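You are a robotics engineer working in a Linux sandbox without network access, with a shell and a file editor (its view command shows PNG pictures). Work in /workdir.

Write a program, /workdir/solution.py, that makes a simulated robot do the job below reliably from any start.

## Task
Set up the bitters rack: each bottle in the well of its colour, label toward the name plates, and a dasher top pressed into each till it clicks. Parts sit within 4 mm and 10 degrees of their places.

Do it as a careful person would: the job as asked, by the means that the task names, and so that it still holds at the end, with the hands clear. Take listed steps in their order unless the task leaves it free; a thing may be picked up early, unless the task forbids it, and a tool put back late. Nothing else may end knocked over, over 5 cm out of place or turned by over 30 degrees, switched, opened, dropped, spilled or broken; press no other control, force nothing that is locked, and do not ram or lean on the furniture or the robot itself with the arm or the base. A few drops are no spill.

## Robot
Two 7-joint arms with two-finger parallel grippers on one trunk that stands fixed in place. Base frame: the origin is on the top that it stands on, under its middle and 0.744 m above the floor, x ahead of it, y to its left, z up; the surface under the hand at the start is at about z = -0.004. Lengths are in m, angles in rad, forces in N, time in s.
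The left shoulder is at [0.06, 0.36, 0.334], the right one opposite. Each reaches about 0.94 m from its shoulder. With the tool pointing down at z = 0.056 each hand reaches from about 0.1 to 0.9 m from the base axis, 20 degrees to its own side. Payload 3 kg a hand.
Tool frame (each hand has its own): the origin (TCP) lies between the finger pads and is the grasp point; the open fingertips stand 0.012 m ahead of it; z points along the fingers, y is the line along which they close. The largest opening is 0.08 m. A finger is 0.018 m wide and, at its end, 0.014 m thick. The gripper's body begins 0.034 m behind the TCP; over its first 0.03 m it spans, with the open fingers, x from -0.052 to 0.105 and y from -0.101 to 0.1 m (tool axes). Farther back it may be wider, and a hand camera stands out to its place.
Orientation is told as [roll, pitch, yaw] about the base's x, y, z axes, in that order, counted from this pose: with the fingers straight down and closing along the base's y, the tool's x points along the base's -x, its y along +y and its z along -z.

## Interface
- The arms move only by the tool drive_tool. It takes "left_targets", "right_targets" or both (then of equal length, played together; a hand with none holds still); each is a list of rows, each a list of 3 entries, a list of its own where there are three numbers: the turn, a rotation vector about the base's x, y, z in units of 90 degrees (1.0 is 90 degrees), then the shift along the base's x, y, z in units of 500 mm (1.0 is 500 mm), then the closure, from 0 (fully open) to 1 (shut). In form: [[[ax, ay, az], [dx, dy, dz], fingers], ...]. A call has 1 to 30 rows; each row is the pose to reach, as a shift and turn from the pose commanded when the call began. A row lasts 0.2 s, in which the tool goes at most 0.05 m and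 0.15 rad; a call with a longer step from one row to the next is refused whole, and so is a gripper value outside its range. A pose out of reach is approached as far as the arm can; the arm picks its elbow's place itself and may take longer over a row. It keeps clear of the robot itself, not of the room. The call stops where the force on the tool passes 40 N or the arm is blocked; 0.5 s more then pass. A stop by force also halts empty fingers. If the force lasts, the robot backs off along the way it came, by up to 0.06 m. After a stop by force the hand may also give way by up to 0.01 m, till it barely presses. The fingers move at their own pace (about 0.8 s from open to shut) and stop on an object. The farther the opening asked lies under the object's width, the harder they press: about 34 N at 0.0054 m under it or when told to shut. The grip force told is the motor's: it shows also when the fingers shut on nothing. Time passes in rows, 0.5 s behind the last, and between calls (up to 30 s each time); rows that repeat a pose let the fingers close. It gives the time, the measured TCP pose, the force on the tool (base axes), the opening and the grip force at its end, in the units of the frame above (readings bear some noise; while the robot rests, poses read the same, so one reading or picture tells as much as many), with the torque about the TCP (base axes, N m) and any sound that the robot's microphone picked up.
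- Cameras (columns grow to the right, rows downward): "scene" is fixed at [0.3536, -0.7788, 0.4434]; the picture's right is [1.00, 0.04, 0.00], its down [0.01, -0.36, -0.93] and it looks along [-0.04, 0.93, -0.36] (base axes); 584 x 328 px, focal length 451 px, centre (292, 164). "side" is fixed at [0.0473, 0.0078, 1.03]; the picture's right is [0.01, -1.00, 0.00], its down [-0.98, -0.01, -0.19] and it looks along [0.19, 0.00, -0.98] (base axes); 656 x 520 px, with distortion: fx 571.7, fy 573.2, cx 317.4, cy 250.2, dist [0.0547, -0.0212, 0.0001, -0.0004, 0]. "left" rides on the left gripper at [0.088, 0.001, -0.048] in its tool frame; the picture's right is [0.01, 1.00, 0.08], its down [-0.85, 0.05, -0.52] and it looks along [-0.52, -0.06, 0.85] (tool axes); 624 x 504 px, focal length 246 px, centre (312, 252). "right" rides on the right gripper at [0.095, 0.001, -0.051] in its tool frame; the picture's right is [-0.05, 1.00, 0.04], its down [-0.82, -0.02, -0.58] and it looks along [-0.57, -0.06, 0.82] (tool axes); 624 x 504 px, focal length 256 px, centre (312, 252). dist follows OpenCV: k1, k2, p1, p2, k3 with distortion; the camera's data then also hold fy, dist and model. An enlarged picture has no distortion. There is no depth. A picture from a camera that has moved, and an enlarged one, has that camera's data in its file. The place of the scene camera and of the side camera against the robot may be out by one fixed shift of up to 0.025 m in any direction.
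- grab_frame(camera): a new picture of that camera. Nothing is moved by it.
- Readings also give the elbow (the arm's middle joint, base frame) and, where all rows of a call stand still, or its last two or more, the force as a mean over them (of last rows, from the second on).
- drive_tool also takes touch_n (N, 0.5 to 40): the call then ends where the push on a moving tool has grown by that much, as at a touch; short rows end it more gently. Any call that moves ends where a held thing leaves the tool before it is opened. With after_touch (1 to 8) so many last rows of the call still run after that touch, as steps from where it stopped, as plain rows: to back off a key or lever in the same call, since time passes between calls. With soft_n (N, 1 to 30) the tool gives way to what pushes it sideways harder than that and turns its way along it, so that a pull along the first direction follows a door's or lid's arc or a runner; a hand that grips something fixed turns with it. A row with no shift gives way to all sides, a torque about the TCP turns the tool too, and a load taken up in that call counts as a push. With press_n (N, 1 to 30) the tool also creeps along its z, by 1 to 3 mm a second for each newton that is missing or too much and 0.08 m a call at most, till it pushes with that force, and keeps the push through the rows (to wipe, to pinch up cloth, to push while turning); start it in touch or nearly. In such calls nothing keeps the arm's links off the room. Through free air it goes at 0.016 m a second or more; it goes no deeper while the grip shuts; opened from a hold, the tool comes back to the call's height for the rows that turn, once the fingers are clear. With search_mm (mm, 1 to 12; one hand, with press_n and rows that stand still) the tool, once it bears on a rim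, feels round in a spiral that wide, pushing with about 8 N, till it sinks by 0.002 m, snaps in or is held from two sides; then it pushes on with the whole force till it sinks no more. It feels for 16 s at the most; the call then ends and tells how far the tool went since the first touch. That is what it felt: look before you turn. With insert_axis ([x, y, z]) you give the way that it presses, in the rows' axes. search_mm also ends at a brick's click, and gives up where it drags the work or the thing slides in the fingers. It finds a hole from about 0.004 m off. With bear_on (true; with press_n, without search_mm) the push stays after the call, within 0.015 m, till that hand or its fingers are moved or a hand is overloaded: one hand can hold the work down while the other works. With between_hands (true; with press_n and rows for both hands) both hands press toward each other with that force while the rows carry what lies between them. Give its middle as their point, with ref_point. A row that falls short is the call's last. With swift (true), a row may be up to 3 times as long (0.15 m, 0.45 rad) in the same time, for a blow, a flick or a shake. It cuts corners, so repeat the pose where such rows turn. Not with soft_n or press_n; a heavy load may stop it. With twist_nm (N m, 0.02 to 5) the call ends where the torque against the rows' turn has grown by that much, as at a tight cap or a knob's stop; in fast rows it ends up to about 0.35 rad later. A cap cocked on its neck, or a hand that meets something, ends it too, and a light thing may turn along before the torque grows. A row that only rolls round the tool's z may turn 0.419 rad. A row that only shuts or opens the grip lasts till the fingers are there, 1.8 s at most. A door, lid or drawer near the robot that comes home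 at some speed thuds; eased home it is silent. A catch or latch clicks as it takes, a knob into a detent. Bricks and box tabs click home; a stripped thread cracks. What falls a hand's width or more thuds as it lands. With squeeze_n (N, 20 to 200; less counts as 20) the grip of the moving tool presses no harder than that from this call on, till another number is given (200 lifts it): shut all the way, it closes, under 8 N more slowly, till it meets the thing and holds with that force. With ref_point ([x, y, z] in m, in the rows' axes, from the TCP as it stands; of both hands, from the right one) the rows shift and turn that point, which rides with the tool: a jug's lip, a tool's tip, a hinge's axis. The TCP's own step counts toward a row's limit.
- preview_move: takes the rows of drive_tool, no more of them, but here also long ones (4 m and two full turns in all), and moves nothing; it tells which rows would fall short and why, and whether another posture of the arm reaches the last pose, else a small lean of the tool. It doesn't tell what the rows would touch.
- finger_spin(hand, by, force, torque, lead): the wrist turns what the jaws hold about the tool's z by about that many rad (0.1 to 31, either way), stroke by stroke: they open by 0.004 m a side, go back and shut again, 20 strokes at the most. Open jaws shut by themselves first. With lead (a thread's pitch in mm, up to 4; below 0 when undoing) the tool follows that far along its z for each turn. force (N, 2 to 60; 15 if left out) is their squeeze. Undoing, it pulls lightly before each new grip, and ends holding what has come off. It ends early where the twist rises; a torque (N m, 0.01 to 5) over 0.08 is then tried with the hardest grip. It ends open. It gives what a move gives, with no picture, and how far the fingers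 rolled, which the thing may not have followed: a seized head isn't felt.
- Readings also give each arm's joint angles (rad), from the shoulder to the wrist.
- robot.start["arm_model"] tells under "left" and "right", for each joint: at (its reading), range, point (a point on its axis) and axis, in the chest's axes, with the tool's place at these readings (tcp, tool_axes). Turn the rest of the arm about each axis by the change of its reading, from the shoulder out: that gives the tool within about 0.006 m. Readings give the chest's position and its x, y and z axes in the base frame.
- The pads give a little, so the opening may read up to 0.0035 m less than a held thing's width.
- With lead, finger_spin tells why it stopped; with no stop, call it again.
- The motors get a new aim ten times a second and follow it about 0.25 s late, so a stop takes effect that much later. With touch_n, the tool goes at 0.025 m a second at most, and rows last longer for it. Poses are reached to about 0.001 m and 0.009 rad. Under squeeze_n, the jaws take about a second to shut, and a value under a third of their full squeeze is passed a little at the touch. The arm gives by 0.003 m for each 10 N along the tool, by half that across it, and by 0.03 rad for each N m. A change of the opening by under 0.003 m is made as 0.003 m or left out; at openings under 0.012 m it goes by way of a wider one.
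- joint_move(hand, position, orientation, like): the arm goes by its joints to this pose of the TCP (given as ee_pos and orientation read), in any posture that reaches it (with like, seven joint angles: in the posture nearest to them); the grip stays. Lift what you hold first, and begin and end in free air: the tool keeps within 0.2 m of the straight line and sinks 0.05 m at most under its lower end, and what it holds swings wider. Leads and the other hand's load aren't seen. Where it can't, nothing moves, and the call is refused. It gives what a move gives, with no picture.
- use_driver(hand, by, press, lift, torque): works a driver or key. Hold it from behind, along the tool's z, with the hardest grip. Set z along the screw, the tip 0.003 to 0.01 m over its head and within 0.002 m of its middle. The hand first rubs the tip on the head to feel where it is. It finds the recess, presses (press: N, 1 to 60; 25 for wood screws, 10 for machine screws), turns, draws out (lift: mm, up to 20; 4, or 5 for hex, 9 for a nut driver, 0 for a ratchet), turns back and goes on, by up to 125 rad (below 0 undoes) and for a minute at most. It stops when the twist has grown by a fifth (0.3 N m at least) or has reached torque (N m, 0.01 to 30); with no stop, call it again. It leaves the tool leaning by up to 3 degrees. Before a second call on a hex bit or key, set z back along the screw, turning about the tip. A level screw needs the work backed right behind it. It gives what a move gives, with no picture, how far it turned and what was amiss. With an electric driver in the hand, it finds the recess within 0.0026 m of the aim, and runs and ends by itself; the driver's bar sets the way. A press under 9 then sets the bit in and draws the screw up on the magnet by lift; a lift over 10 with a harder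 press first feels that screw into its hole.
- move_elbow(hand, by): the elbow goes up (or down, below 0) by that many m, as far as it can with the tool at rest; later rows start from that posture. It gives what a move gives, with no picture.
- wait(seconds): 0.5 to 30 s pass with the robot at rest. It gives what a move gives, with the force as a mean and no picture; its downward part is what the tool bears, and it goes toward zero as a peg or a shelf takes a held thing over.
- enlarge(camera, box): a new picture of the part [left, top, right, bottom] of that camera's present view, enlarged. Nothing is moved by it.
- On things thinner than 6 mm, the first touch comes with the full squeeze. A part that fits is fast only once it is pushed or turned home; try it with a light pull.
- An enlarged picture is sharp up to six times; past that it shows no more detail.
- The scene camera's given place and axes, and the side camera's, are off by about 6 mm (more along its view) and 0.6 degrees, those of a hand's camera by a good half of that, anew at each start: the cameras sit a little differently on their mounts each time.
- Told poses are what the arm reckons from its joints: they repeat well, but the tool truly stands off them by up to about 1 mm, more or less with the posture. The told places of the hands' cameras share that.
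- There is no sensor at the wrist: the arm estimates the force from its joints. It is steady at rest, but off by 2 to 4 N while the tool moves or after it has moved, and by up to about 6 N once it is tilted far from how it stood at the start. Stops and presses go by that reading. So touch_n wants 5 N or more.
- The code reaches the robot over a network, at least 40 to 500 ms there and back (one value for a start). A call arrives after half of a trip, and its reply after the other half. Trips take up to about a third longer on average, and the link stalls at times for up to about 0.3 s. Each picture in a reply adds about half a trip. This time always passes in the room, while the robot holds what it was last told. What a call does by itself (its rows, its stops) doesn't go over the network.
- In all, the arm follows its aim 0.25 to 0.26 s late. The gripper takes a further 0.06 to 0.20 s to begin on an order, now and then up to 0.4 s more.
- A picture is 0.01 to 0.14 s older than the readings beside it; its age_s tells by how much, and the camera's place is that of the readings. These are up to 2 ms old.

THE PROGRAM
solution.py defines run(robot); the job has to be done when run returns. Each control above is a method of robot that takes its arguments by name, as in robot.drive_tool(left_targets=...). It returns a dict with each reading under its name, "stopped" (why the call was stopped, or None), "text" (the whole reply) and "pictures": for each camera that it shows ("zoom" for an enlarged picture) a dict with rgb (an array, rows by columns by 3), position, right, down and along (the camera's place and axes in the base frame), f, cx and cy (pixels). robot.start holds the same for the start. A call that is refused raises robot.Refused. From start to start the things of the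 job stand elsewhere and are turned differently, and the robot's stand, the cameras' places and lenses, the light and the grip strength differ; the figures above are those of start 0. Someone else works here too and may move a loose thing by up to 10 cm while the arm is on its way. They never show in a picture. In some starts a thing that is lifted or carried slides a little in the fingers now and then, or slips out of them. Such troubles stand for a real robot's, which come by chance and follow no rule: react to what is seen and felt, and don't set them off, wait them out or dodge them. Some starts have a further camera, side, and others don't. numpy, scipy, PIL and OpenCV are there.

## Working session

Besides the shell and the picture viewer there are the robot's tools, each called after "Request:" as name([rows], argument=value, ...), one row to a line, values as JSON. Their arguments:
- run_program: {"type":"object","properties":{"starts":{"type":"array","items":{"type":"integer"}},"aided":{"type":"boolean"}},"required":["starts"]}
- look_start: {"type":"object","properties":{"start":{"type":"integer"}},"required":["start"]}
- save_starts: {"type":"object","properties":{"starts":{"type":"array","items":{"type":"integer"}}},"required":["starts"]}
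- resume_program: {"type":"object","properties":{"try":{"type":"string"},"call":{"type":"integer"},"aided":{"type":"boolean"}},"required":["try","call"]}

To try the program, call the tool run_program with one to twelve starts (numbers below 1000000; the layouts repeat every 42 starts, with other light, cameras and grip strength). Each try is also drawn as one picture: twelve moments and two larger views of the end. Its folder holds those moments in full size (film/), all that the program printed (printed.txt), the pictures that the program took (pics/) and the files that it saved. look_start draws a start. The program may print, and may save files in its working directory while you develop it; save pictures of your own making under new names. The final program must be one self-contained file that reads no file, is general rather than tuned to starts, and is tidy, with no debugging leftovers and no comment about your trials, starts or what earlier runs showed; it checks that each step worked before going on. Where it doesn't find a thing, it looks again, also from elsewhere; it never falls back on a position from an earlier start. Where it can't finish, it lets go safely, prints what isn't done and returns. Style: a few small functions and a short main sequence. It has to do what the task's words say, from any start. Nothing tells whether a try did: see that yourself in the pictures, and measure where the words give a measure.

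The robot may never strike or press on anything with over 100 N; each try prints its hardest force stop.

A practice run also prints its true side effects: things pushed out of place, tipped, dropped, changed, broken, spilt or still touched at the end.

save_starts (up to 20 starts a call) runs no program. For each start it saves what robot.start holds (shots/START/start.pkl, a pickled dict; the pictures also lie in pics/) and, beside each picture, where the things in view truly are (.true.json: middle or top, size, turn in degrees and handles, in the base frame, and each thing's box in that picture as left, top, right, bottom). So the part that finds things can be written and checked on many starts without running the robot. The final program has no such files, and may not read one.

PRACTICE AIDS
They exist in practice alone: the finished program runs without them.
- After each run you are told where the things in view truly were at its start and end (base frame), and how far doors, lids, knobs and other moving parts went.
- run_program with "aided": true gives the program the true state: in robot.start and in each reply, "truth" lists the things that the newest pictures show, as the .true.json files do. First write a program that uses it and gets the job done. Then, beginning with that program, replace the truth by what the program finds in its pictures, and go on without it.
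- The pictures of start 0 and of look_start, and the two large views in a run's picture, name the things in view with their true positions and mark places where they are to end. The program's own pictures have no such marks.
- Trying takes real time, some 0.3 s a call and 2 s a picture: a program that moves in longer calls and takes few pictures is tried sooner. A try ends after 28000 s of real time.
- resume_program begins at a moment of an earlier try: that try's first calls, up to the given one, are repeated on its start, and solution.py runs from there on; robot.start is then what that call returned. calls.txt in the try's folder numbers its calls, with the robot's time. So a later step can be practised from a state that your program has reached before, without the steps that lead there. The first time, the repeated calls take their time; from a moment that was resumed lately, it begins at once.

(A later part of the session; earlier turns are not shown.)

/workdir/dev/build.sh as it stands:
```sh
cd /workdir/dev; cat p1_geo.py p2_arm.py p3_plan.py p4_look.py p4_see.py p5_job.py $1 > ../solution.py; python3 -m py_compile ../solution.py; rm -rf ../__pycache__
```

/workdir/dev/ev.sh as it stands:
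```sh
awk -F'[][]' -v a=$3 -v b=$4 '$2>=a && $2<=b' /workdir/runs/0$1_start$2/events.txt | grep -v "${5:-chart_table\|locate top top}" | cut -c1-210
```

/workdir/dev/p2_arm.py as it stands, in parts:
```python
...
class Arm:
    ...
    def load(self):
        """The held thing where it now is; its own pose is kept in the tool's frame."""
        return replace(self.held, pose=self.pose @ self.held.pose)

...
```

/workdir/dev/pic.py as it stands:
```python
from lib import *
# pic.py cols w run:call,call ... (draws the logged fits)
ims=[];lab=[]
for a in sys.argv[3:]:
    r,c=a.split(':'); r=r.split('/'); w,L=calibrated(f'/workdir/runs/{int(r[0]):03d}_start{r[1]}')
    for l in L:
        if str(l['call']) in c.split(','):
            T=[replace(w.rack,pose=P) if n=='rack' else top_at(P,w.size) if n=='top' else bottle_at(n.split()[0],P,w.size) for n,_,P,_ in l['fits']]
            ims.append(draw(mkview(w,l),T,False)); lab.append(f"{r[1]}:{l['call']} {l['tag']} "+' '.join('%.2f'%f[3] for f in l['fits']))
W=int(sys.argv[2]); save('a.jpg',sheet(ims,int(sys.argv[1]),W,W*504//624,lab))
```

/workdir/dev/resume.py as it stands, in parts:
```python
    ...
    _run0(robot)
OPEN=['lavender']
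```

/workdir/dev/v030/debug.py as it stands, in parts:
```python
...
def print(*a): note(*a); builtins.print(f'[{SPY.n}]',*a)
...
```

```bash
cd /workdir/dev && sh ev.sh 32 132 48 100 zzz; sed -i "s/OPEN=\['lavender'\]/OPEN=['lemon']/" resume.py; sh build.sh "debug.py resume.py"; sed -n 705,716p ../runs/031_start133/calls.txt
```

```text
[48] calibrate [[-3.0, 1.9, 8.4, -5.8, -0.4, 6.2], [1.9, 2.6, -3.5, 0.0, -3.7, -2.3], array([ 0.4127,  0.0296, -0.0028]), np.float64(0.9672)]
[48] chart_table [6.4, 11.4, 7.0, 5.6, 0.4, 0.2, 3.3, 0.2] tops 1
[48] Setback: resumed.
[67] chart_table [6.4, 11.3, 6.9, 5.7, 4.0, 0.1] tops 1
[69] locate top top 0.76 [-0.3  4.2  7.7] [125.8  -3.2 125.8]
[69] plan top [ 0.368 -0.308  0.016] right [-0.05  0.09  0.21  2.82 -0.07  0.5   0.01]
[72] locate re_top top 0.77 [-0.4 -0.1  0. ] [0. 0. 0.]
[76] fetch top r c5.6 w19.9 tilt 15
[82] locate held_ top 0.69 [-0.8 -0.2  0.6] [-0.   0.   0.1]
[82] locate held_ top 0.70 [-0.9 -0.3  0.7] [ -0.9   0.7 -15.1]
[82] locate held_ lavender bottle 0.47 [-0.8 -0.5 -0.2] [-0. -0.  0.]
[84] lower [0.7, 0.4, -0.1]
[87] locate put_top top 0.67 [1.  0.4 0. ] [ 0.  0. -0.]
[91] locate press_top top 0.75 [-0.1  0.4  0. ] [0. 0. 0.]
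[93] ! drive_tool right  {'heard': 'snap'}
[95] locate press_top top 0.73 [-0.7 -0.3  0. ] [0. 0. 0.]
[95] press_top lavender
705 1331.1 s joint_move
706 1331.2 s grab_frame
707 1333.0 s joint_move
708 1335.5 s joint_move
709 1337.7 s joint_move
710 1337.8 s grab_frame
711 1339.7 s joint_move
712 1339.8 s grab_frame
713 1341.5 s joint_move
714 1341.6 s grab_frame
715 1347.1 s joint_move
716 1347.2 s enlarge
```

Request:
resume_program(try="031_start133", call=714, aided=true)

```text
start 133: the program ran to its end; ended at 1811 s after 239 calls; force stops 1, the hardest at 40 N; side effects: none; picture: runs/033_start133/film.png
truly, at the start (base frame, m): bitters rack middle [0.439, 0.148, 0.014], turned 83.0 degrees; orange bitters bottle middle [0.358, -0.154, 0.047], turned 161.0 degrees; celery bitters bottle middle [0.302, 0.396, 0.047], turned -2.0 degrees; cherry bitters bottle middle [0.351, 0.303, 0.047], turned -130.0 degrees; lemon bitters bottle middle [0.265, 0.032, 0.047], turned -5.0 degrees; lavender bitters bottle middle [0.139, -0.09, 0.047], turned 25.0 degrees; dasher top middle [0.176, 0.081, 0.005], turned 163.0 degrees; dasher top middle [0.119, 0.156, 0.005], turned -169.0 degrees; dasher top middle [0.347, 0.117, 0.005], turned 32.0 degrees; dasher top middle [0.413, -0.234, 0.005], turned 65.0 degrees; dasher top middle [0.343, -0.037, 0.005], turned 105.0 degrees; leaflet middle [0.629, -0.031, 0.136], turned -90.0 degrees; dasher block middle [0.228, -0.114, 0.003], turned -88.0 degrees
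truly, at the end (base frame, m): bitters rack middle [0.439, 0.148, 0.014], turned 83.0 degrees; orange bitters bottle middle [0.409, 0.009, 0.06], turned 83.0 degrees; celery bitters bottle middle [0.418, 0.08, 0.06], turned 83.0 degrees; cherry bitters bottle middle [0.427, 0.15, 0.06], turned 83.0 degrees; lemon bitters bottle middle [0.435, 0.218, 0.06], turned 83.0 degrees; lavender bitters bottle middle [0.442, 0.288, 0.06], turned 84.0 degrees; dasher top middle [0.248, -0.331, 0.005], turned 75.0 degrees; dasher top middle [0.418, 0.08, 0.121], turned -66.0 degrees; dasher top middle [0.414, -0.39, 0.005], turned 8.0 degrees; dasher top middle [0.427, 0.15, 0.121], turned -45.0 degrees; dasher top middle [0.37, -0.029, 0.005], turned 19.0 degrees
[0] ['arm_model', 'chest axes', 'chest position', 'left_contact_force', 'left_ee_pos', 'left_elbow', 'left_finger_force', 'left_ft_torque', 'left_joint angles', 'left_orientation', 'left_width', 'pictures', 'right_contact_force', 'right_ee_pos', 'right_elbow', 'right_finger_force', 'right_ft_torque', 'right_joint angles', 'right_orientation', 'right_width', 'stopped', 'stops so far', 'taken', 'text', 'time', 'truth']
[52] Setback: resumed.
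[78] Setback: the fingers did not get round the top.
[104] Setback: the fingers did not get round the top.
[129] Setback: the fingers did not get round the top.
[155] Setback: the fingers did not get round the top.
[179] Setback: the top has moved.
[206] Setback: the fingers did not get round the top.
[234] Setback: the fingers did not get round the top.
[239] Not done: the lemon bottle has no top clicked in.
[239] real 387 cpu 156
```

```bash
cd /workdir/dev && sh ev.sh 33 133 48 240 zzz; python3 - <<'EOF'
import pickle
L=pickle.load(open('/workdir/runs/033_start133/log.pkl','rb'))
seen={}
for l in L:
    for u in l['truth'] or []:
        if 'top' in u['name'] or 'block' in u['name']:
            k=(u['name'],tuple(round(c,3) for c in u['centre']))
            if k not in seen: seen[k]=1; print(l['call'],k,u['yaw'],u.get('tilt'))
EOF
```

```text
[52] calibrate [[-3.1, -6.0, 21.6, -9.2, 7.8, 6.2], [-1.1, 9.8, 5.3, 21.1, 3.7, 10.4], array([ 0.4438,  0.1442, -0.015 ]), np.float64(1.0089)]
[52] chart_table [5.6, 10.1, 6.6, 5.9, 0.2, 0.2, 4.8, 3.5, 2.2, 0.2] tops 3
[52] Setback: resumed.
[69] chart_table [5.7, 9.3, 6.5, 5.8, 4.8, 2.8, 2.4, 0.2] tops 3
[71] locate top top 0.83 [ 2.1 -1.9  0. ] [  0.    0.  147.1]
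[71] plan top [ 0.25  -0.342 -0.004] right [ 0.11  0.29 -0.25  2.75  0.46  0.92 -0.02]
[74] locate re_top top 0.71 [-5.1 -2.7  0. ] [ 0.   0.  -0.2]
[76] ! drive_tool right TOUCH stopped in row 9 (ri(9, [0.2502, -0.3481, 0.0093], [1.8, 0.5, 0.2]) {}
[78] Setback: the fingers did not get round the top.
[95] chart_table [5.4, 9.8, 6.3, 5.9, 4.7, 3.6, 2.2, 0.1] tops 3
[97] locate top top 0.78 [ 1.6 -2.   0. ] [  0.    0.  144.7]
[97] plan top [ 0.25  -0.342 -0.004] right [-0.92  0.34  0.62  2.78  0.09  0.83  0.29]
[100] locate re_top top 0.70 [-5.1 -3.4  0. ] [-0.   0.  -0.6]
[102] ! drive_tool right TOUCH stopped in row 10 (r(10, [0.2495, -0.3491, 0.0094], [0.5, 0.5, -0.3]) {}
[104] Setback: the fingers did not get round the top.
[120] chart_table [5.7, 10.3, 6.1, 5.7, 4.7, 3.9, 2.7, 0.2] tops 3
[122] locate top top 0.75 [0.7 1.5 0. ] [  0.    0.  145.3]
[122] plan top [ 0.249 -0.342 -0.004] right [ 0.71  0.41 -0.78  2.73  0.72  1.04 -0.2 ]
[125] locate re_top top 0.70 [-5.5 -3.3  0. ] [ 0.   0.  -0.5]
[127] ! drive_tool right TOUCH stopped in row 9 (ri(9, [0.2478, -0.3489, 0.0092], [1.3, 1.9, -1.3]) {}
[129] Setback: the fingers did not get round the top.
[146] chart_table [5.6, 9.3, 5.8, 5.5, 3.8, 2.6, 1.3, 0.1] tops 3
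[148] locate top top 0.77 [1.  4.1 0. ] [  0.    0.  144.8]
[148] plan top [ 0.249 -0.34  -0.004] right [ 0.11  0.28  0.29  2.78 -0.58  0.91  0.02]
[151] locate re_top top 0.72 [1.4 0.1 0. ] [-0.   0.  -0.3]
[153] ! drive_tool right TOUCH stopped in row 9 (ri(9, [0.2541, -0.3351, 0.0093], [-0.3, 0.9, -0.6]) {}
[155] Setback: the fingers did not get round the top.
[172] chart_table [5.4, 10.4, 6.2, 5.9, 3.8, 2.7, 2.4, 0.1] tops 3
[174] locate top top 0.83 [2.4 2.7 0. ] [  0.   0. 157.]
[174] plan top [ 0.25  -0.341 -0.004] right [-1.3   0.59  0.96  2.72 -0.43  0.95  0.59]
[179] locate re_top top 0.71 [-5.2 -5.9  0. ] [ 0.   0.  -0.6]
[179] Setback: the top has moved.
[197] chart_table [5.6, 10.5, 6.6, 5.9, 5.6, 4.0, 2.3, 0.2] tops 3
[199] locate top top 0.79 [ 1.8 -3.5  0. ] [ -0.    0.  157.1]
[199] plan top [ 0.25  -0.344 -0.004] right [-1.68 -1.32  1.91  2.61  1.22  1.79 -0.69]
[202] locate re_top top 0.70 [-4.4 -3.8  0. ] [-0.  -0.  -0.4]
[204] ! drive_tool right TOUCH stopped in row 9 (ri(9, [0.2506, -0.3496, 0.009], [-0.1, 1.3, 0.2]) {}
[206] Setback: the fingers did not get round the top.
[223] chart_table [5.9, 10.5, 6.4, 6.0, 5.6, 4.5, 1.1, 0.3] tops 3
[225] locate top top 0.76 [-1.3  0.9  0. ] [ -0.    0.  157.6]
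[225] plan top [ 0.255 -0.331 -0.004] right [-1.5   0.71  1.12  2.78 -0.7   0.93  0.81]
[230] locate re_top top 0.75 [-3.4 -6.8  0. ] [ 0.   0.  -0.2]
[232] ! drive_tool right stopped in row 9 (right hand): the force on the tool passed its limit at 40 N (the reading {}
[234] Setback: the fingers did not get round the top.
[239] Not done: the lemon bottle has no top clicked in.
1 ('dasher top', (0.246, -0.338, 0.005)) -124.0 91
1 ('dasher top', (0.418, 0.08, 0.121)) -66.0 0
1 ('dasher top', (0.414, -0.39, 0.005)) 8.0 91
1 ('dasher top', (0.427, 0.15, 0.121)) -45.0 0
1 ('dasher top', (0.37, -0.029, 0.005)) 19.0 91
11 ('dasher block', (0.228, -0.114, 0.003)) -88.0 0
83 ('dasher top', (0.245, -0.338, 0.005)) -126.0 91
108 ('dasher top', (0.244, -0.339, 0.005)) -126.0 91
135 ('dasher top', (0.243, -0.339, 0.005)) -126.0 91
160 ('dasher top', (0.245, -0.34, 0.005)) -114.0 91
212 ('dasher top', (0.249, -0.33, 0.005)) 74.0 91
```

```bash
cd /workdir/dev; sh build.sh debug.py && mkdir -p v034 && cp p[1-5]_*.py v034/ && awk 'length>120' p[1-5]_*.py; grep -c MODEL ../solution.py; df -h /workdir | tail -1
```

```text
0
/dev/vda        252G  7.5G   74G  10% /
```

Request:
run_program(starts=[133,134,135,136,137,138,139,140,141,142,143,144], aided=true)

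```text
start 133: the program ran to its end; ended at 1423 s after 715 calls; force stops 0; side effects: none; picture: runs/034_start133/film.png
truly, at the start (base frame, m): bitters rack middle [0.439, 0.148, 0.014], turned 83.0 degrees; orange bitters bottle middle [0.358, -0.154, 0.047], turned 161.0 degrees; celery bitters bottle middle [0.302, 0.396, 0.047], turned -2.0 degrees; cherry bitters bottle middle [0.351, 0.303, 0.047], turned -130.0 degrees; lemon bitters bottle middle [0.265, 0.032, 0.047], turned -5.0 degrees; lavender bitters bottle middle [0.139, -0.09, 0.047], turned 25.0 degrees; dasher top middle [0.176, 0.081, 0.005], turned 163.0 degrees; dasher top middle [0.119, 0.156, 0.005], turned -169.0 degrees; dasher top middle [0.347, 0.117, 0.005], turned 32.0 degrees; dasher top middle [0.413, -0.234, 0.005], turned 65.0 degrees; dasher top middle [0.343, -0.037, 0.005], turned 105.0 degrees; leaflet middle [0.629, -0.031, 0.136], turned -90.0 degrees; dasher block middle [0.228, -0.114, 0.003], turned -88.0 degrees
truly, at the end (base frame, m): bitters rack middle [0.439, 0.148, 0.014], turned 83.0 degrees; orange bitters bottle middle [0.41, 0.01, 0.06], turned 83.0 degrees; celery bitters bottle middle [0.417, 0.08, 0.06], turned 83.0 degrees; cherry bitters bottle middle [0.426, 0.148, 0.06], turned 83.0 degrees; lemon bitters bottle middle [0.434, 0.22, 0.06], turned 83.0 degrees; lavender bitters bottle middle [0.442, 0.288, 0.06], turned 84.0 degrees; dasher top middle [0.417, 0.08, 0.121], turned 135.0 degrees; dasher top middle [0.442, 0.288, 0.121], turned 62.0 degrees; dasher top middle [0.434, 0.22, 0.121], turned -23.0 degrees; dasher top middle [0.426, 0.148, 0.121], turned -47.0 degrees; dasher top middle [0.41, 0.01, 0.121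], turned -139.0 degrees
[264] Setback: the left arm has no clear way.
[338] Setback: the top left the fingers.
[420] Setback: the left arm fell short of its goal.
[480] Setback: the top left the fingers.
[714] SHIFTED leaflet [0.009 0.002 0.   ]
CONTACT [666] ! drive_tool right  {'the right wrist leant on something, up to 5 N': ''}
CONTACT [667] ! drive_tool right  {'the right wrist leant on something, up to 6 N': ''}
CONTACT [668] ! drive_tool right  {'the right wrist leant on something, up to 5 N': ''}
[714] real 1921 cpu 431

start 134: the program ran to its end; ended at 1094 s after 496 calls; force stops 0; side effects: none; picture: runs/034_start134/film.png
truly, at the start (base frame, m): bitters rack middle [0.415, 0.146, 0.016], turned 72.0 degrees; orange bitters bottle middle [0.226, -0.078, 0.048], turned 174.0 degrees; celery bitters bottle middle [0.55, 0.393, 0.048], turned -119.0 degrees; cherry bitters bottle middle [0.343, -0.186, 0.048], turned -85.0 degrees; lemon bitters bottle middle [0.43, 0.436, 0.048], turned -109.0 degrees; lavender bitters bottle middle [0.218, 0.19, 0.048], turned -118.0 degrees; dasher top middle [0.331, 0.282, 0.008], turned 25.0 degrees; dasher top middle [0.344, -0.055, 0.008], turned -179.0 degrees; dasher top middle [0.125, -0.241, 0.008], turned -79.0 degrees; dasher top middle [0.268, -0.162, 0.008], turned -88.0 degrees; dasher top middle [0.16, -0.04, 0.008], turned -84.0 degrees; leaflet middle [0.649, 0.057, 0.129], turned -93.0 degrees
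truly, at the end (base frame, m): bitters rack middle [0.415, 0.146, 0.016], turned 72.0 degrees; orange bitters bottle middle [0.362, 0.021, 0.061], turned 72.0 degrees; celery bitters bottle middle [0.383, 0.086, 0.061], turned 73.0 degrees; cherry bitters bottle middle [0.403, 0.151, 0.061], turned 72.0 degrees; lemon bitters bottle middle [0.423, 0.214, 0.061], turned 73.0 degrees; lavender bitters bottle middle [0.444, 0.279, 0.061], turned 73.0 degrees; dasher top middle [0.403, 0.151, 0.119], turned -41.0 degrees; dasher top middle [0.383, 0.086, 0.119], turned -17.0 degrees; dasher top middle [0.423, 0.214, 0.119], turned -44.0 degrees; dasher top middle [0.362, 0.021, 0.119], turned -46.0 degrees; dasher top middle [0.444, 0.279, 0.119], turned 63.0 degrees
[496] real 1515 cpu 246

start 135: the program ran to its end; ended at 890 s after 461 calls; force stops 0; side effects: none; picture: runs/034_start135/film.png
truly, at the start (base frame, m): bitters rack middle [0.459, 0.126, 0.009], turned -94.0 degrees; orange bitters bottle middle [0.289, 0.295, 0.041], turned 9.0 degrees; celery bitters bottle middle [0.542, 0.368, 0.041], turned -13.0 degrees; cherry bitters bottle middle [0.339, 0.073, 0.041], turned -67.0 degrees; lemon bitters bottle middle [0.329, 0.38, 0.041], turned 67.0 degrees; lavender bitters bottle middle [0.291, -0.149, 0.041], turned 129.0 degrees; dasher top middle [0.173, -0.208, 0.001], turned -139.0 degrees; dasher top middle [0.08, -0.014, 0.001], turned -129.0 degrees; dasher top middle [0.175, 0.077, 0.001], turned 112.0 degrees; dasher top middle [0.356, 0.009, 0.001], turned -9.0 degrees; dasher top middle [0.243, -0.059, 0.001], turned -11.0 degrees; leaflet middle [0.69, 0.094, 0.115], turned -104.0 degrees
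truly, at the end (base frame, m): bitters rack middle [0.459, 0.126, 0.009], turned -94.0 degrees; orange bitters bottle middle [0.48, 0.26, 0.054], turned -92.0 degrees; celery bitters bottle middle [0.476, 0.192, 0.054], turned -92.0 degrees; cherry bitters bottle middle [0.472, 0.126, 0.054], turned -94.0 degrees; lemon bitters bottle middle [0.468, 0.058, 0.054], turned -93.0 degrees; lavender bitters bottle middle [0.464, -0.009, 0.054], turned -94.0 degrees; dasher top middle [0.468, 0.058, 0.112], turned -80.0 degrees; dasher top middle [0.476, 0.192, 0.112], turned 14.0 degrees; dasher top middle [0.464, -0.009, 0.112], turned 4.0 degrees; dasher top middle [0.48, 0.26, 0.112], turned -46.0 degrees; dasher top middle [0.472, 0.126, 0.112], turned -53.0 degrees
[461] real 1297 cpu 205

start 136: the program ran to its end; ended at 800 s after 458 calls; force stops 0; side effects: none; picture: runs/034_start136/film.png
truly, at the start (base frame, m): bitters rack middle [0.415, -0.089, 0.015], turned -105.0 degrees; orange bitters bottle middle [0.161, -0.048, 0.048], turned 81.0 degrees; celery bitters bottle middle [0.284, -0.276, 0.048], turned 7.0 degrees; cherry bitters bottle middle [0.262, 0.14, 0.048], turned 69.0 degrees; lemon bitters bottle middle [0.389, -0.393, 0.048], turned -76.0 degrees; lavender bitters bottle middle [0.56, 0.132, 0.048], turned -15.0 degrees; dasher top middle [0.438, -0.276, 0.007], turned -78.0 degrees; dasher top middle [0.174, -0.22, 0.007], turned 19.0 degrees; dasher top middle [0.475, 0.175, 0.007], turned 3.0 degrees; dasher top middle [0.117, 0.099, 0.007], turned 173.0 degrees; dasher top middle [0.302, -0.395, 0.007], turned -35.0 degrees; leaflet middle [0.606, -0.218, 0.118], turned -90.0 degrees
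truly, at the end (base frame, m): bitters rack middle [0.415, -0.089, 0.015], turned -105.0 degrees; orange bitters bottle middle [0.466, 0.043, 0.062], turned -106.0 degrees; celery bitters bottle middle [0.447, -0.024, 0.062], turned -105.0 degrees; cherry bitters bottle middle [0.428, -0.092, 0.062], turned -106.0 degrees; lemon bitters bottle middle [0.41, -0.159, 0.062], turned -105.0 degrees; lavender bitters bottle middle [0.393, -0.226, 0.062], turned -105.0 degrees; dasher top middle [0.466, 0.043, 0.122], turned 92.0 degrees; dasher top middle [0.41, -0.159, 0.122], turned -25.0 degrees; dasher top middle [0.393, -0.226, 0.122], turned 40.0 degrees; dasher top middle [0.447, -0.024, 0.122], turned 174.0 degrees; dasher top middle [0.428, -0.092, 0.122], turned -54.0 degrees
[458] real 1047 cpu 136

start 137: the program ran to its end; ended at 1368 s after 644 calls; force stops 0; side effects: none; picture: runs/034_start137/film.png
truly, at the start (base frame, m): bitters rack middle [0.33, -0.034, 0.01], turned 69.0 degrees; orange bitters bottle middle [0.353, 0.235, 0.042], turned -56.0 degrees; celery bitters bottle middle [0.196, 0.082, 0.042], turned -80.0 degrees; cherry bitters bottle middle [0.211, -0.26, 0.042], turned -121.0 degrees; lemon bitters bottle middle [0.437, 0.219, 0.042], turned 127.0 degrees; lavender bitters bottle middle [0.083, -0.108, 0.042], turned -126.0 degrees; dasher top middle [0.222, 0.155, 0.002], turned 176.0 degrees; dasher top middle [0.183, -0.35, 0.002], turned 175.0 degrees; dasher top middle [0.267, 0.204, 0.002], turned 52.0 degrees; dasher top middle [0.435, -0.289, 0.002], turned -143.0 degrees; dasher top middle [0.408, -0.168, 0.002], turned -100.0 degrees; leaflet middle [0.604, -0.047, 0.135], turned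 -108.0 degrees
truly, at the end (base frame, m): bitters rack middle [0.33, -0.034, 0.01], turned 69.0 degrees; orange bitters bottle middle [0.269, -0.156, 0.055], turned 69.0 degrees; celery bitters bottle middle [0.294, -0.092, 0.055], turned 69.0 degrees; cherry bitters bottle middle [0.319, -0.03, 0.055], turned 70.0 degrees; lemon bitters bottle middle [0.342, 0.033, 0.055], turned 69.0 degrees; lavender bitters bottle middle [0.367, 0.095, 0.055], turned 71.0 degrees; dasher top middle [0.367, 0.095, 0.113], turned 12.0 degrees; dasher top middle [0.269, -0.156, 0.113], turned -33.0 degrees; dasher top middle [0.342, 0.033, 0.113], turned 29.0 degrees; dasher top middle [0.294, -0.092, 0.113], turned -40.0 degrees; dasher top middle [0.319, -0.03, 0.113], turned -85.0 degrees
[241] Setback: the left arm fell short of its goal.
[386] Setback: the left arm fell short of its goal.
[419] Setback: the right arm has no clear way.
[426] Setback: the right arm has no clear way.
[427] Setback: the right arm has no clear way.
[642] real 1693 cpu 285

start 138: the program ran to its end; ended at 1014 s after 530 calls; force stops 0; side effects: none; picture: runs/034_start138/film.png
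truly, at the start (base frame, m): bitters rack middle [0.399, 0.087, 0.015], turned -84.0 degrees; orange bitters bottle middle [0.131, -0.051, 0.049], turned 131.0 degrees; celery bitters bottle middle [0.212, 0.362, 0.049], turned 88.0 degrees; cherry bitters bottle middle [0.467, 0.349, 0.049], turned 21.0 degrees; lemon bitters bottle middle [0.312, -0.195, 0.049], turned 11.0 degrees; lavender bitters bottle middle [0.09, 0.142, 0.049], turned -46.0 degrees; dasher top middle [0.494, 0.083, 0.007], turned 71.0 degrees; dasher top middle [0.121, -0.248, 0.007], turned 26.0 degrees; dasher top middle [0.172, -0.139, 0.007], turned 112.0 degrees; dasher top middle [0.253, 0.26, 0.007], turned -175.0 degrees; dasher top middle [0.278, 0.141, 0.007], turned 38.0 degrees; leaflet middle [0.692, 0.129, 0.123], turned -92.0 degrees
truly, at the end (base frame, m): bitters rack middle [0.399, 0.087, 0.015], turned -84.0 degrees; orange bitters bottle middle [0.398, 0.229, 0.063], turned -84.0 degrees; celery bitters bottle middle [0.406, 0.159, 0.063], turned -84.0 degrees; cherry bitters bottle middle [0.412, 0.088, 0.063], turned -84.0 degrees; lemon bitters bottle middle [0.42, 0.017, 0.063], turned -83.0 degrees; lavender bitters bottle middle [0.427, -0.055, 0.063], turned -84.0 degrees; dasher top middle [0.412, 0.088, 0.124], turned 30.0 degrees; dasher top middle [0.42, 0.017, 0.124], turned 33.0 degrees; dasher top middle [0.427, -0.055, 0.124], turned -44.0 degrees; dasher top middle [0.398, 0.229, 0.124], turned -112.0 degrees; dasher top middle [0.406, 0.159, 0.124], turned 71.0 degrees
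[379] Setback: the top is not where it was.
[528] real 1490 cpu 254

start 139: the program ran to its end; ended at 1167 s after 577 calls; force stops 0; side effects: none; picture: runs/034_start139/film.png
truly, at the start (base frame, m): bitters rack middle [0.353, -0.012, 0.019], turned -104.0 degrees; orange bitters bottle middle [0.387, 0.271, 0.051], turned 71.0 degrees; celery bitters bottle middle [0.237, -0.336, 0.051], turned -151.0 degrees; cherry bitters bottle middle [0.044, -0.207, 0.051], turned 146.0 degrees; lemon bitters bottle middle [0.275, 0.145, 0.051], turned 44.0 degrees; lavender bitters bottle middle [0.146, 0.188, 0.051], turned 108.0 degrees; dasher top middle [0.564, 0.224, 0.01], turned 156.0 degrees; dasher top middle [0.146, 0.073, 0.01], turned -26.0 degrees; dasher top middle [0.121, -0.09, 0.01], turned -98.0 degrees; dasher top middle [0.164, -0.424, 0.01], turned -115.0 degrees; dasher top middle [0.422, -0.088, 0.01], turned 69.0 degrees; leaflet middle [0.586, -0.192, 0.136], turned -106.0 degrees; dasher block middle [0.194, -0.056, 0.008], turned -102.0 degrees
truly, at the end (base frame, m): bitters rack middle [0.353, -0.012, 0.019], turned -104.0 degrees; orange bitters bottle middle [0.399, 0.119, 0.065], turned -102.0 degrees; celery bitters bottle middle [0.383, 0.052, 0.065], turned -103.0 degrees; cherry bitters bottle middle [0.366, -0.015, 0.065], turned -106.0 degrees; lemon bitters bottle middle [0.349, -0.082, 0.065], turned -104.0 degrees; lavender bitters bottle middle [0.333, -0.15, 0.065], turned -104.0 degrees; dasher top middle [0.399, 0.119, 0.125], turned 45.0 degrees; dasher top middle [0.333, -0.15, 0.125], turned -54.0 degrees; dasher top middle [0.383, 0.052, 0.125], turned -79.0 degrees; dasher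 top middle [0.349, -0.082, 0.125], turned 49.0 degrees; dasher top middle [0.366, -0.015, 0.125], turned 91.0 degrees
[417] Setback: the right arm has no clear way.
[473] Setback: the top left the fingers.
[577] real 1409 cpu 189

start 140: the program ran to its end; ended at 1543 s after 687 calls; force stops 0; side effects: none; picture: runs/034_start140/film.png
truly, at the start (base frame, m): bitters rack middle [0.381, 0.113, 0.015], turned -89.0 degrees; orange bitters bottle middle [0.319, -0.116, 0.049], turned -66.0 degrees; celery bitters bottle middle [0.303, 0.343, 0.049], turned 168.0 degrees; cherry bitters bottle middle [0.096, -0.182, 0.049], turned -110.0 degrees; lemon bitters bottle middle [0.281, 0.248, 0.049], turned 45.0 degrees; lavender bitters bottle middle [0.398, 0.368, 0.049], turned -4.0 degrees; dasher top middle [0.16, 0.109, 0.007], turned 27.0 degrees; dasher top middle [0.166, 0.01, 0.007], turned 120.0 degrees; dasher top middle [0.256, -0.104, 0.007], turned 61.0 degrees; dasher top middle [0.289, 0.069, 0.007], turned -50.0 degrees; dasher top middle [0.487, 0.117, 0.007], turned 143.0 degrees; leaflet middle [0.649, 0.072, 0.121], turned -112.0 degrees; dasher block middle [0.249, 0.074, 0.004], turned -104.0 degrees
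truly, at the end (base frame, m): bitters rack middle [0.383, 0.113, 0.015], turned -89.0 degrees; orange bitters bottle middle [0.394, 0.256, 0.063], turned -89.0 degrees; celery bitters bottle middle [0.396, 0.185, 0.063], turned -89.0 degrees; cherry bitters bottle middle [0.396, 0.113, 0.063], turned -89.0 degrees; lemon bitters bottle middle [0.31, 0.172, 0.029], turned 54.0 degrees; lavender bitters bottle middle [0.398, -0.029, 0.063], turned -90.0 degrees; dasher top middle [0.16, 0.109, 0.007], turned 27.0 degrees; dasher top middle [0.166, 0.01, 0.007], turned 120.0 degrees; dasher top middle [0.256, -0.104, 0.007], turned 61.0 degrees; dasher top middle [0.289, 0.069, 0.007], turned -50.0 degrees; dasher top middle [0.376, -0.209, 0.007], turned 31.0 degrees
[219] Setback: the lemon bottle left the fingers.
[280] Setback: the lavender bottle did not go down into its place.
[331] Setback: the lemon bottle is not where it was.
[418] Setback: the fingers did not get round the lemon bottle.
[460] Setback: no grip reaches the remaining bottles.
[500] Setback: the lemon bottle is not where it seemed to be.
[534] Setback: no grip reaches the remaining bottles.
[571] Setback: no grip reaches the remaining bottles.
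[607] Setback: no grip reaches the remaining bottles.
[647] Setback: no grip reaches the remaining bottles.
[683] Setback: no grip reaches the remaining bottles.
[687] Not done: the orange bottle has no top clicked in.
[687] Not done: the celery bottle has no top clicked in.
[687] Not done: the cherry bottle has no top clicked in.
[687] Not done: the lemon bottle is not in its well.
[687] Not done: the lemon bottle has no top clicked in.
[687] Not done: the lavender bottle has no top clicked in.
[687] SHIFTED dasher block [-0.002 -0.015  0.   ]
[687] real 1983 cpu 523

start 141: the program ran to its end; ended at 886 s after 520 calls; force stops 0; side effects: none; picture: runs/034_start141/film.png
truly, at the start (base frame, m): bitters rack middle [0.387, 0.115, 0.019], turned -4.0 degrees; orange bitters bottle middle [0.515, -0.138, 0.052], turned -108.0 degrees; celery bitters bottle middle [0.253, 0.276, 0.052], turned -129.0 degrees; cherry bitters bottle middle [0.399, 0.206, 0.052], turned 5.0 degrees; lemon bitters bottle middle [0.542, 0.2, 0.052], turned -33.0 degrees; lavender bitters bottle middle [0.353, -0.063, 0.052], turned -173.0 degrees; dasher top middle [0.416, -0.085, 0.01], turned 124.0 degrees; dasher top middle [0.49, -0.247, 0.01], turned -20.0 degrees; dasher top middle [0.373, -0.241, 0.01], turned -91.0 degrees; dasher top middle [0.139, -0.071, 0.01], turned -105.0 degrees; dasher top middle [0.299, -0.28, 0.01], turned -4.0 degrees; dasher block middle [0.298, -0.127, 0.008], turned -83.0 degrees; leaflet middle [0.697, 0.008, 0.138], turned -87.0 degrees
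truly, at the end (base frame, m): bitters rack middle [0.387, 0.115, 0.019], turned -4.0 degrees; orange bitters bottle middle [0.249, 0.138, 0.065], turned -4.0 degrees; celery bitters bottle middle [0.32, 0.133, 0.065], turned -4.0 degrees; cherry bitters bottle middle [0.387, 0.128, 0.065], turned -4.0 degrees; lemon bitters bottle middle [0.458, 0.123, 0.065], turned -4.0 degrees; lavender bitters bottle middle [0.526, 0.119, 0.065], turned -4.0 degrees; dasher top middle [0.458, 0.123, 0.125], turned -83.0 degrees; dasher top middle [0.387, 0.128, 0.125], turned -47.0 degrees; dasher top middle [0.32, 0.133, 0.125], turned -83.0 degrees; dasher top middle [0.249, 0.138, 0.125], turned 65.0 degrees; dasher top middle [0.526, 0.119, 0.125], turned -94.0 degrees
[156] Setback: the lemon bottle left the fingers.
[322] Setback: the top left the fingers.
[430] Setback: the top left the fingers.
[520] real 1247 cpu 186

start 142: the program ran to its end; ended at 1003 s after 566 calls; force stops 0; side effects: none; picture: runs/034_start142/film.png
truly, at the start (base frame, m): bitters rack middle [0.446, 0.291, 0.014], turned -73.0 degrees; orange bitters bottle middle [0.348, 0.542, 0.047], turned -112.0 degrees; celery bitters bottle middle [0.341, -0.248, 0.047], turned 66.0 degrees; cherry bitters bottle middle [0.246, 0.439, 0.047], turned -135.0 degrees; lemon bitters bottle middle [0.123, -0.035, 0.047], turned -72.0 degrees; lavender bitters bottle middle [0.261, 0.623, 0.047], turned 164.0 degrees; dasher top middle [0.373, 0.001, 0.006], turned -5.0 degrees; dasher top middle [0.257, 0.493, 0.006], turned -52.0 degrees; dasher top middle [0.291, 0.31, 0.006], turned -28.0 degrees; dasher top middle [0.193, 0.348, 0.006], turned -138.0 degrees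; dasher top middle [0.269, -0.093, 0.006], turned -24.0 degrees; leaflet middle [0.676, 0.219, 0.132], turned -93.0 degrees; dasher block middle [0.25, 0.139, 0.004], turned -92.0 degrees
truly, at the end (base frame, m): bitters rack middle [0.446, 0.291, 0.014], turned -73.0 degrees; orange bitters bottle middle [0.417, 0.426, 0.06], turned -72.0 degrees; celery bitters bottle middle [0.437, 0.361, 0.06], turned -73.0 degrees; cherry bitters bottle middle [0.458, 0.295, 0.06], turned -72.0 degrees; lemon bitters bottle middle [0.479, 0.228, 0.06], turned -72.0 degrees; lavender bitters bottle middle [0.5, 0.164, 0.06], turned -70.0 degrees; dasher top middle [0.437, 0.361, 0.119], turned 26.0 degrees; dasher top middle [0.417, 0.426, 0.119], turned 68.0 degrees; dasher top middle [0.5, 0.164, 0.119], turned -82.0 degrees; dasher top middle [0.479, 0.228, 0.119], turned -162.0 degrees; dasher top middle [0.458, 0.295, 0.119], turned 85.0 degrees
[272] Setback: the fingers did not get round the top.
[566] real 1337 cpu 186

start 143: the program ran to its end; ended at 966 s after 501 calls; force stops 0; side effects: none; picture: runs/034_start143/film.png
truly, at the start (base frame, m): bitters rack middle [0.401, -0.18, 0.013], turned -70.0 degrees; orange bitters bottle middle [0.24, -0.473, 0.044], turned -79.0 degrees; celery bitters bottle middle [0.198, 0.193, 0.044], turned 92.0 degrees; cherry bitters bottle middle [0.339, -0.601, 0.044], turned 174.0 degrees; lemon bitters bottle middle [0.321, 0.115, 0.044], turned 94.0 degrees; lavender bitters bottle middle [0.203, -0.065, 0.044], turned 126.0 degrees; dasher top middle [0.334, -0.45, 0.005], turned -97.0 degrees; dasher top middle [0.231, -0.156, 0.005], turned -49.0 degrees; dasher top middle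 [0.469, -0.07, 0.005], turned 148.0 degrees; dasher top middle [0.534, -0.357, 0.004], turned 32.0 degrees; dasher top middle [0.377, -0.414, 0.005], turned -96.0 degrees; leaflet middle [0.617, -0.068, 0.117], turned -80.0 degrees; dasher block middle [0.279, -0.295, 0.002], turned -64.0 degrees
truly, at the end (base frame, m): bitters rack middle [0.401, -0.18, 0.013], turned -70.0 degrees; orange bitters bottle middle [0.369, -0.05, 0.057], turned -71.0 degrees; celery bitters bottle middle [0.39, -0.113, 0.057], turned -70.0 degrees; cherry bitters bottle middle [0.413, -0.175, 0.057], turned -70.0 degrees; lemon bitters bottle middle [0.437, -0.239, 0.057], turned -70.0 degrees; lavender bitters bottle middle [0.459, -0.301, 0.057], turned -70.0 degrees; dasher top middle [0.413, -0.175, 0.114], turned -33.0 degrees; dasher top middle [0.459, -0.301, 0.114], turned -71.0 degrees; dasher top middle [0.369, -0.05, 0.114], turned -53.0 degrees; dasher top middle [0.39, -0.113, 0.114], turned 60.0 degrees; dasher top middle [0.437, -0.239, 0.114], turned -30.0 degrees
[443] Setback: no further top is in sight and within reach.
[501] real 1391 cpu 204

start 144: the program ran to its end; ended at 953 s after 510 calls; force stops 0; side effects: none; picture: runs/034_start144/film.png
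truly, at the start (base frame, m): bitters rack middle [0.517, 0.099, 0.01], turned 88.0 degrees; orange bitters bottle middle [0.327, -0.141, 0.043], turned 23.0 degrees; celery bitters bottle middle [0.366, 0.33, 0.043], turned -56.0 degrees; cherry bitters bottle middle [0.323, 0.255, 0.043], turned -67.0 degrees; lemon bitters bottle middle [0.183, -0.258, 0.043], turned 45.0 degrees; lavender bitters bottle middle [0.333, 0.423, 0.043], turned 56.0 degrees; dasher top middle [0.245, -0.139, 0.002], turned 59.0 degrees; dasher top middle [0.227, 0.089, 0.002], turned -92.0 degrees; dasher top middle [0.157, -0.067, 0.002], turned 21.0 degrees; dasher top middle [0.338, -0.254, 0.002], turned -128.0 degrees; dasher top middle [0.359, 0.125, 0.002], turned 137.0 degrees; leaflet middle [0.686, -0.067, 0.124], turned -100.0 degrees; dasher block middle [0.287, 0.036, 0.012], turned -96.0 degrees
truly, at the end (base frame, m): bitters rack middle [0.517, 0.099, 0.01], turned 88.0 degrees; orange bitters bottle middle [0.501, -0.041, 0.057], turned 89.0 degrees; celery bitters bottle middle [0.502, 0.029, 0.057], turned 88.0 degrees; cherry bitters bottle middle [0.504, 0.098, 0.057], turned 89.0 degrees; lemon bitters bottle middle [0.506, 0.169, 0.057], turned 87.0 degrees; lavender bitters bottle middle [0.508, 0.24, 0.057], turned 88.0 degrees; dasher top middle [0.501, -0.041, 0.118], turned -12.0 degrees; dasher top middle [0.506, 0.169, 0.118], turned 124.0 degrees; dasher top middle [0.504, 0.098, 0.118], turned 38.0 degrees; dasher top middle [0.502, 0.029, 0.118], turned -61.0 degrees; dasher top middle [0.508, 0.24, 0.118], turned -157.0 degrees
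[390] Setback: the top is not where it was.
[510] real 1277 cpu 181
```

```bash
cd /workdir/dev; sh ev.sh 34 140 205 500 | cut -c1-190; python3 - <<'EOF'
import pickle
L=pickle.load(open('/workdir/runs/034_start140/log.pkl','rb'))
seen={}
for l in L:
    for u in l['truth'] or []:
        if 'lemon' in u['name'] or 'block' in u['name'] or 'lavender' in u['name']:
            k=(u['name'],tuple(round(c,3) for c in u['centre']))
            if k not in seen: seen[k]=1; print(l['call'],k,u['yaw'],u.get('tilt'))
EOF
```

```text
[207] locate bottle lemon bottle 0.74 [-0.9  1.6  0. ] [ 0.   0.  -0.9]
[207] plan lemon bottle [ 0.28   0.249 -0.005] left [ 0.18 -0.27  0.14  2.9   0.37  0.99  0.28]
[213] locate re_bottle lemon bottle 0.60 [ 0.9 -1.   0. ] [0.  0.  0.1]
[217] fetch lemon  l c4.2 w19.6 tilt 30
[219] ! drive_tool left stopped in row 4 (left hand): the held thing left the tool; the commanded pose is now the  {}
[219] Setback: the lemon bottle left the fingers.
[259] locate bottle lavender bottle 0.64 [ 2.5 -8.9  0. ] [ 0.  0. -4.]
[262] locate bottle lavender bottle 0.65 [-0.8  1.8  0. ] [0.  0.  0.3]
[262] plan lavender bottle [ 0.398  0.369 -0.005] left [-0.03 -0.13 -0.03  2.76  0.14  0.76  0.28]
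[266] locate re_bottle lavender bottle 0.53 [ 0.8 -0.5  0. ] [0.  0.  0.2]
[270] fetch lavend l c2.1 w20.2 tilt 15
[277] locate put_rack rack 0.93 [0.2 0.1 0. ] [0. 0. 0.]
[278] locate held_ lavender bottle 0.53 [-1.3  0.7  1.2] [ 0.1  0.1 -0.2]
[278] locate held_ lavender bottle 0.60 [-1.5  1.4  0.1] [ 1.   0.9 -4.5]
[280] Setback: the lavender bottle did not go down into its place.
[322] locate bottle lemon bottle 0.48 [-54.8  50.7  -0. ] [  0.    0.  152.8]
[325] locate bottle lemon bottle 0.47 [ 0.7 -0.5  0. ] [-0.   0.  -0.1]
[325] plan lemon bottle [0.266 0.236 0.021] left [ 1.24  0.02 -0.46  2.93  2.31  0.09 -2.52]
[331] locate re_bottle lemon bottle 0.27 [0. 0. 0.] [0. 0. 0.]
[331] Setback: the lemon bottle is not where it was.
[369] locate bottle lavender bottle 0.64 [ 6.2 -0.8  0. ] [ 0.   0.  80.1]
[372] locate bottle lavender bottle 0.67 [-0.5  1.5  0. ] [0.  0.  0.4]
[372] plan lavender bottle [ 0.398  0.369 -0.005] left [-0.24 -0.15  0.16  2.79  0.33  0.71  0.53]
[376] locate re_bottle lavender bottle 0.51 [ 0.7 -0.9  0. ] [ 0.  0. -0.]
[380] fetch lavend l c2.7 w20.5 tilt 15
[387] glide off 0.43 0.001 [-0.45  0.33  1.37  2.02 -0.22  1.31  0.53] [-0.08  0.14  0.94  2.02 -0.02  1.29  0.38]
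[391] locate put_rack rack 0.90 [-0.2  0.1  0. ] [ 0.  0. -0.]
[392] locate held_ lavender bottle 0.61 [-0.1  0.5 -0.3] [0.1 0.1 0.4]
[392] locate held_ lavender bottle 0.64 [-1.7  1.3 -0.6] [1.  1.2 0.3]
[394] lower [0.4, 1.2, -0.3]
[401] locate bottle lavender bottle 0.65 [-0.3  0.2  0. ] [ 0.   0.  -0.5]
[405] locate bottle lemon bottle 0.52 [-46.6  46.9  -0. ] [  0.    0.  162.9]
[407] locate bottle lemon bottle 0.52 [-0.1  0.   0. ] [ 0.  -0.   0.1]
[407] plan lemon bottle [0.266 0.235 0.021] left [-1.17  0.78  1.37  2.8  -1.02  0.95  0.92]
[413] locate re_bottle lemon bottle 0.43 [-3.9  2.4  0. ] [0. 0. 8.]
[415] ! drive_tool left TOUCH stopped in row 10 (l(10, [0.2743, 0.2241, 0.027], [0.7, 1.2, 1.7]) {}
[418] Setback: the fingers did not get round the lemon bottle.
[458] locate bottle lemon bottle 0.49 [ 7.4 62.6  0. ] [  -0.    -0.  -174.9]
[460] locate bottle lemon bottle 0.49 [-0. -0.  0.] [-0.   0.   0.2]
[460] Setback: no grip reaches the remaining bottles.
[498] locate bottle lemon bottle 0.36 [  5.7  27.7 -26. ] [83.7 39.2 39.2]
[500] locate bottle lemon bottle 0.34 [-4.5 32.4 20.6] [ 75.2 -62.8  69.2]
[500] Setback: the lemon bottle is not where it seemed to be.
8 ('lemon bitters bottle', (0.281, 0.248, 0.049)) 45.0 0
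8 ('lavender bitters bottle', (0.398, 0.368, 0.049)) -4.0 0
8 ('dasher block', (0.249, 0.074, 0.004)) -104.0 0
225 ('lemon bitters bottle', (0.293, 0.192, 0.029)) 59.0 80
225 ('dasher block', (0.248, 0.073, 0.004)) -104.0 0
277 ('lavender bitters bottle', (0.397, -0.029, 0.108)) -93.0 0
401 ('lavender bitters bottle', (0.397, -0.028, 0.063)) -90.0 0
426 ('lemon bitters bottle', (0.31, 0.172, 0.029)) 54.0 78
426 ('lavender bitters bottle', (0.398, -0.029, 0.063)) -90.0 0
426 ('dasher block', (0.247, 0.059, 0.004)) -107.0 0
```

```bash
cd /workdir/dev && sh ev.sh 34 133 640 672 | cut -c1-190; sh ev.sh 34 137 232 242 | cut -c1-230;  sh ev.sh 34 137 375 450 | cut -c1-230; sh ev.sh 34 143 395 475 zzz| cut -c1-130
```

```text
[641] plan top [ 0.433 -0.362  0.006] right [-0.26  0.42 -0.05  2.4   0.77  1.01  0.29]
[645] locate re_top top 0.78 [-0.5  0.1  0. ] [-0.  -0.   0.1]
[649] fetch top r c8.0 w20.9 tilt 45
[665] locate held_ top 0.57 [-1.9  1.3 -2.1] [-0.  -0.  -0.3]
[665] locate held_ top 0.75 [-5.   2.3 -4.1] [-2.9 -9.3 -1.9]
[665] locate held_ lemon bottle 0.73 [0.4 1.5 0.6] [-0.  0. -0.]
[666] ! drive_tool right  {'the right wrist leant on something, up to 5 N': ''}
[667] ! drive_tool right  {'the right wrist leant on something, up to 6 N': ''}
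[667] lower [0.2, 0.2, -1.1]
[668] ! drive_tool right  {'the right wrist leant on something, up to 5 N': ''}
[670] locate put_top top 0.68 [ 0.7 -0.   0. ] [ 0.  0. -0.]
[234] locate bottle lemon bottle 0.64 [-0.6  0.2  0. ] [0.  0.  0.3]
[236] locate bottle lavender bottle 0.67 [-0.1  0.   0. ] [  0.    0.  -35.9]
[240] REFUSED joint_move it found no way there; nothing moved [ 1.21  0.18  0.57  2.17 -0.36  1.13  1.69] [0.508, 0.106, 0.387, 2.456, -0.229, 0.836, -0.33]
[241] glide off 2.02 0.385 [ 1.21  0.18  0.57  2.17 -0.36  1.13  1.69] [ 0.51  0.11  0.39  2.46 -0.23  0.84 -0.33]
[241] Setback: the left arm fell short of its goal.
[375] locate held_ top 0.70 [-0.2  0.8 -0.3] [ 0.  -0.  -0.3]
[375] locate held_ top 0.71 [-0.2  0.8 -0.2] [ 0.7 -1.6  0.7]
[375] locate held_ lemon bottle 0.80 [-0.7  1.4 -0.4] [0.1 0.  0. ]
[377] lower [0.5, 0.3, -0.7]
[380] locate put_top top 0.71 [1.  0.1 0. ] [0. 0. 0.]
[380] plan top [0.222 0.155 0.003] left [-0.58 -0.34  1.89  2.97 -1.99  0.32  0.13]
[384] REFUSED joint_move it found no way there; nothing moved [-0.58 -0.34  1.89  2.97 -1.99  0.32  0.13] [-0.717, -0.342, 1.171, 2.763, -1.382, 1.126, -0.175]
[386] ! drive_tool left stopped in row 12 (left hand): the arm was blocked (arm near the robot's body); the comman {}
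[386] glide off 0.77 0.258 [-0.58 -0.34  1.89  2.97 -1.99  0.32  0.13] [-0.34 -0.1   1.12  2.85 -1.71  1.03 -0.08]
[386] Setback: the left arm fell short of its goal.
[411] plan top [0.222 0.155 0.003] right [ 0.93  0.62  0.54  2.14 -1.33  0.98 -0.59]
[415] locate re_top top 0.83 [-0.3  0.6  0. ] [-0.   0.  -0.1]
[419] fetch top r c12.0 w20.0 tilt 37
[419] Setback: the right arm has no clear way.
[426] Setback: the right arm has no clear way.
[427] Setback: the right arm has no clear way.
[404] locate held_ top 0.63 [-0.6 -0.7  0.3] [ 0.1  0.  -0.1]
[404] locate held_ top 0.68 [-1.3 -1.8  0.4] [ 3.6 -2.2  5.1]
[404] locate held_ celery bottle 0.79 [-1.2  1.   0.2] [0. 0. 0.]
[406] lower [-0.5, -0.7, -0.6]
[409] locate put_top top 0.72 [0.6 0.8 0. ] [0. 0. 0.]
[413] locate press_top top 0.63 [-0.2 -1.4  0. ] [ 0.  0. -0.]
[415] ! drive_tool left  {'heard': 'snap'}
[417] locate press_top top 0.64 [ 1.  -0.2  0. ] [ 0.  0. -0.]
[417] press_top celery
[421] locate press_top top 0.69 [-0.7  1.2  0. ] [ 0.  0. -0.]
[423] ! drive_tool left  {'heard': 'snap'}
[425] locate press_top top 0.69 [0.9 0.2 0. ] [ 0.  0. -0.]
[425] press_top cherry
[432] locate press_top top 0.72 [-0.7 -0.3  0. ] [ 0.  0. -0.]
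[434] ! drive_tool right  {'heard': 'snap'}
[436] locate press_top top 0.67 [-1.  -0.1  0. ] [0. 0. 0.]
[436] press_top lemon
[439] locate press_top top 0.72 [-0.6  0.1  0. ] [0. 0. 0.]
[441] ! drive_tool right  {'heard': 'snap'}
[443] locate press_top top 0.70 [-1.  -0.4  0. ] [0. 0. 0.]
[443] press_top lavender
[443] Setback: no further top is in sight and within reach.
[460] chart_table [6.7, 10.7, 6.4, 5.3, 4.1, 0.1] tops 1
[463] locate top top 0.77 [3.5 0.1 0. ] [  0.   -0.  105.3]
[463] plan top [0.411 0.244 0.005] left [-0.08  0.26  0.09  2.73  1.69  0.73  0.21]
[467] locate re_top top 0.78 [-0.1  0.4  0. ] [ 0.  0. -0.]
[471] fetch top l c7.3 w19.6 tilt 45
```

```bash
cd /workdir/dev && python3 pic.py 3 500 34/140:278,322,331,413,458,498; sh ev.sh 34 137 427 500 | cut -c1-200 | head -20
```

```text
[427] Setback: the right arm has no clear way.
[456] plan top [0.222 0.15  0.003] left [ 0.55  0.05  0.45  2.99 -2.    0.45 -0.24]
[462] locate re_top top 0.76 [1.  0.2 0. ] [-0.  0.  0.]
[466] fetch top l c10.6 w20.2 tilt 28
[482] locate held_ top 0.73 [-1.1  0.   0.2] [ 0.1 -0.  -0.2]
[482] locate held_ top 0.74 [-1.1  0.   0.2] [ 0.5 -0.4  1.4]
[482] locate held_ lavender bottle 0.71 [-0.6  0.7 -0.7] [ 0.  0. -0.]
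[484] lower [0.2, -0.3, -0.5]
[487] locate put_top top 0.72 [0.9 0.2 0. ] [ 0.  0. -0.]
[487] plan top [ 0.435 -0.289  0.003] right [-0.96  0.62  0.78  2.41  0.22  0.81  0.69]
[494] locate re_top top 0.82 [ 0.1 -0.3  0. ] [ 0.  0. -0.]
[498] fetch top r c14.5 w21.4 tilt 45
```

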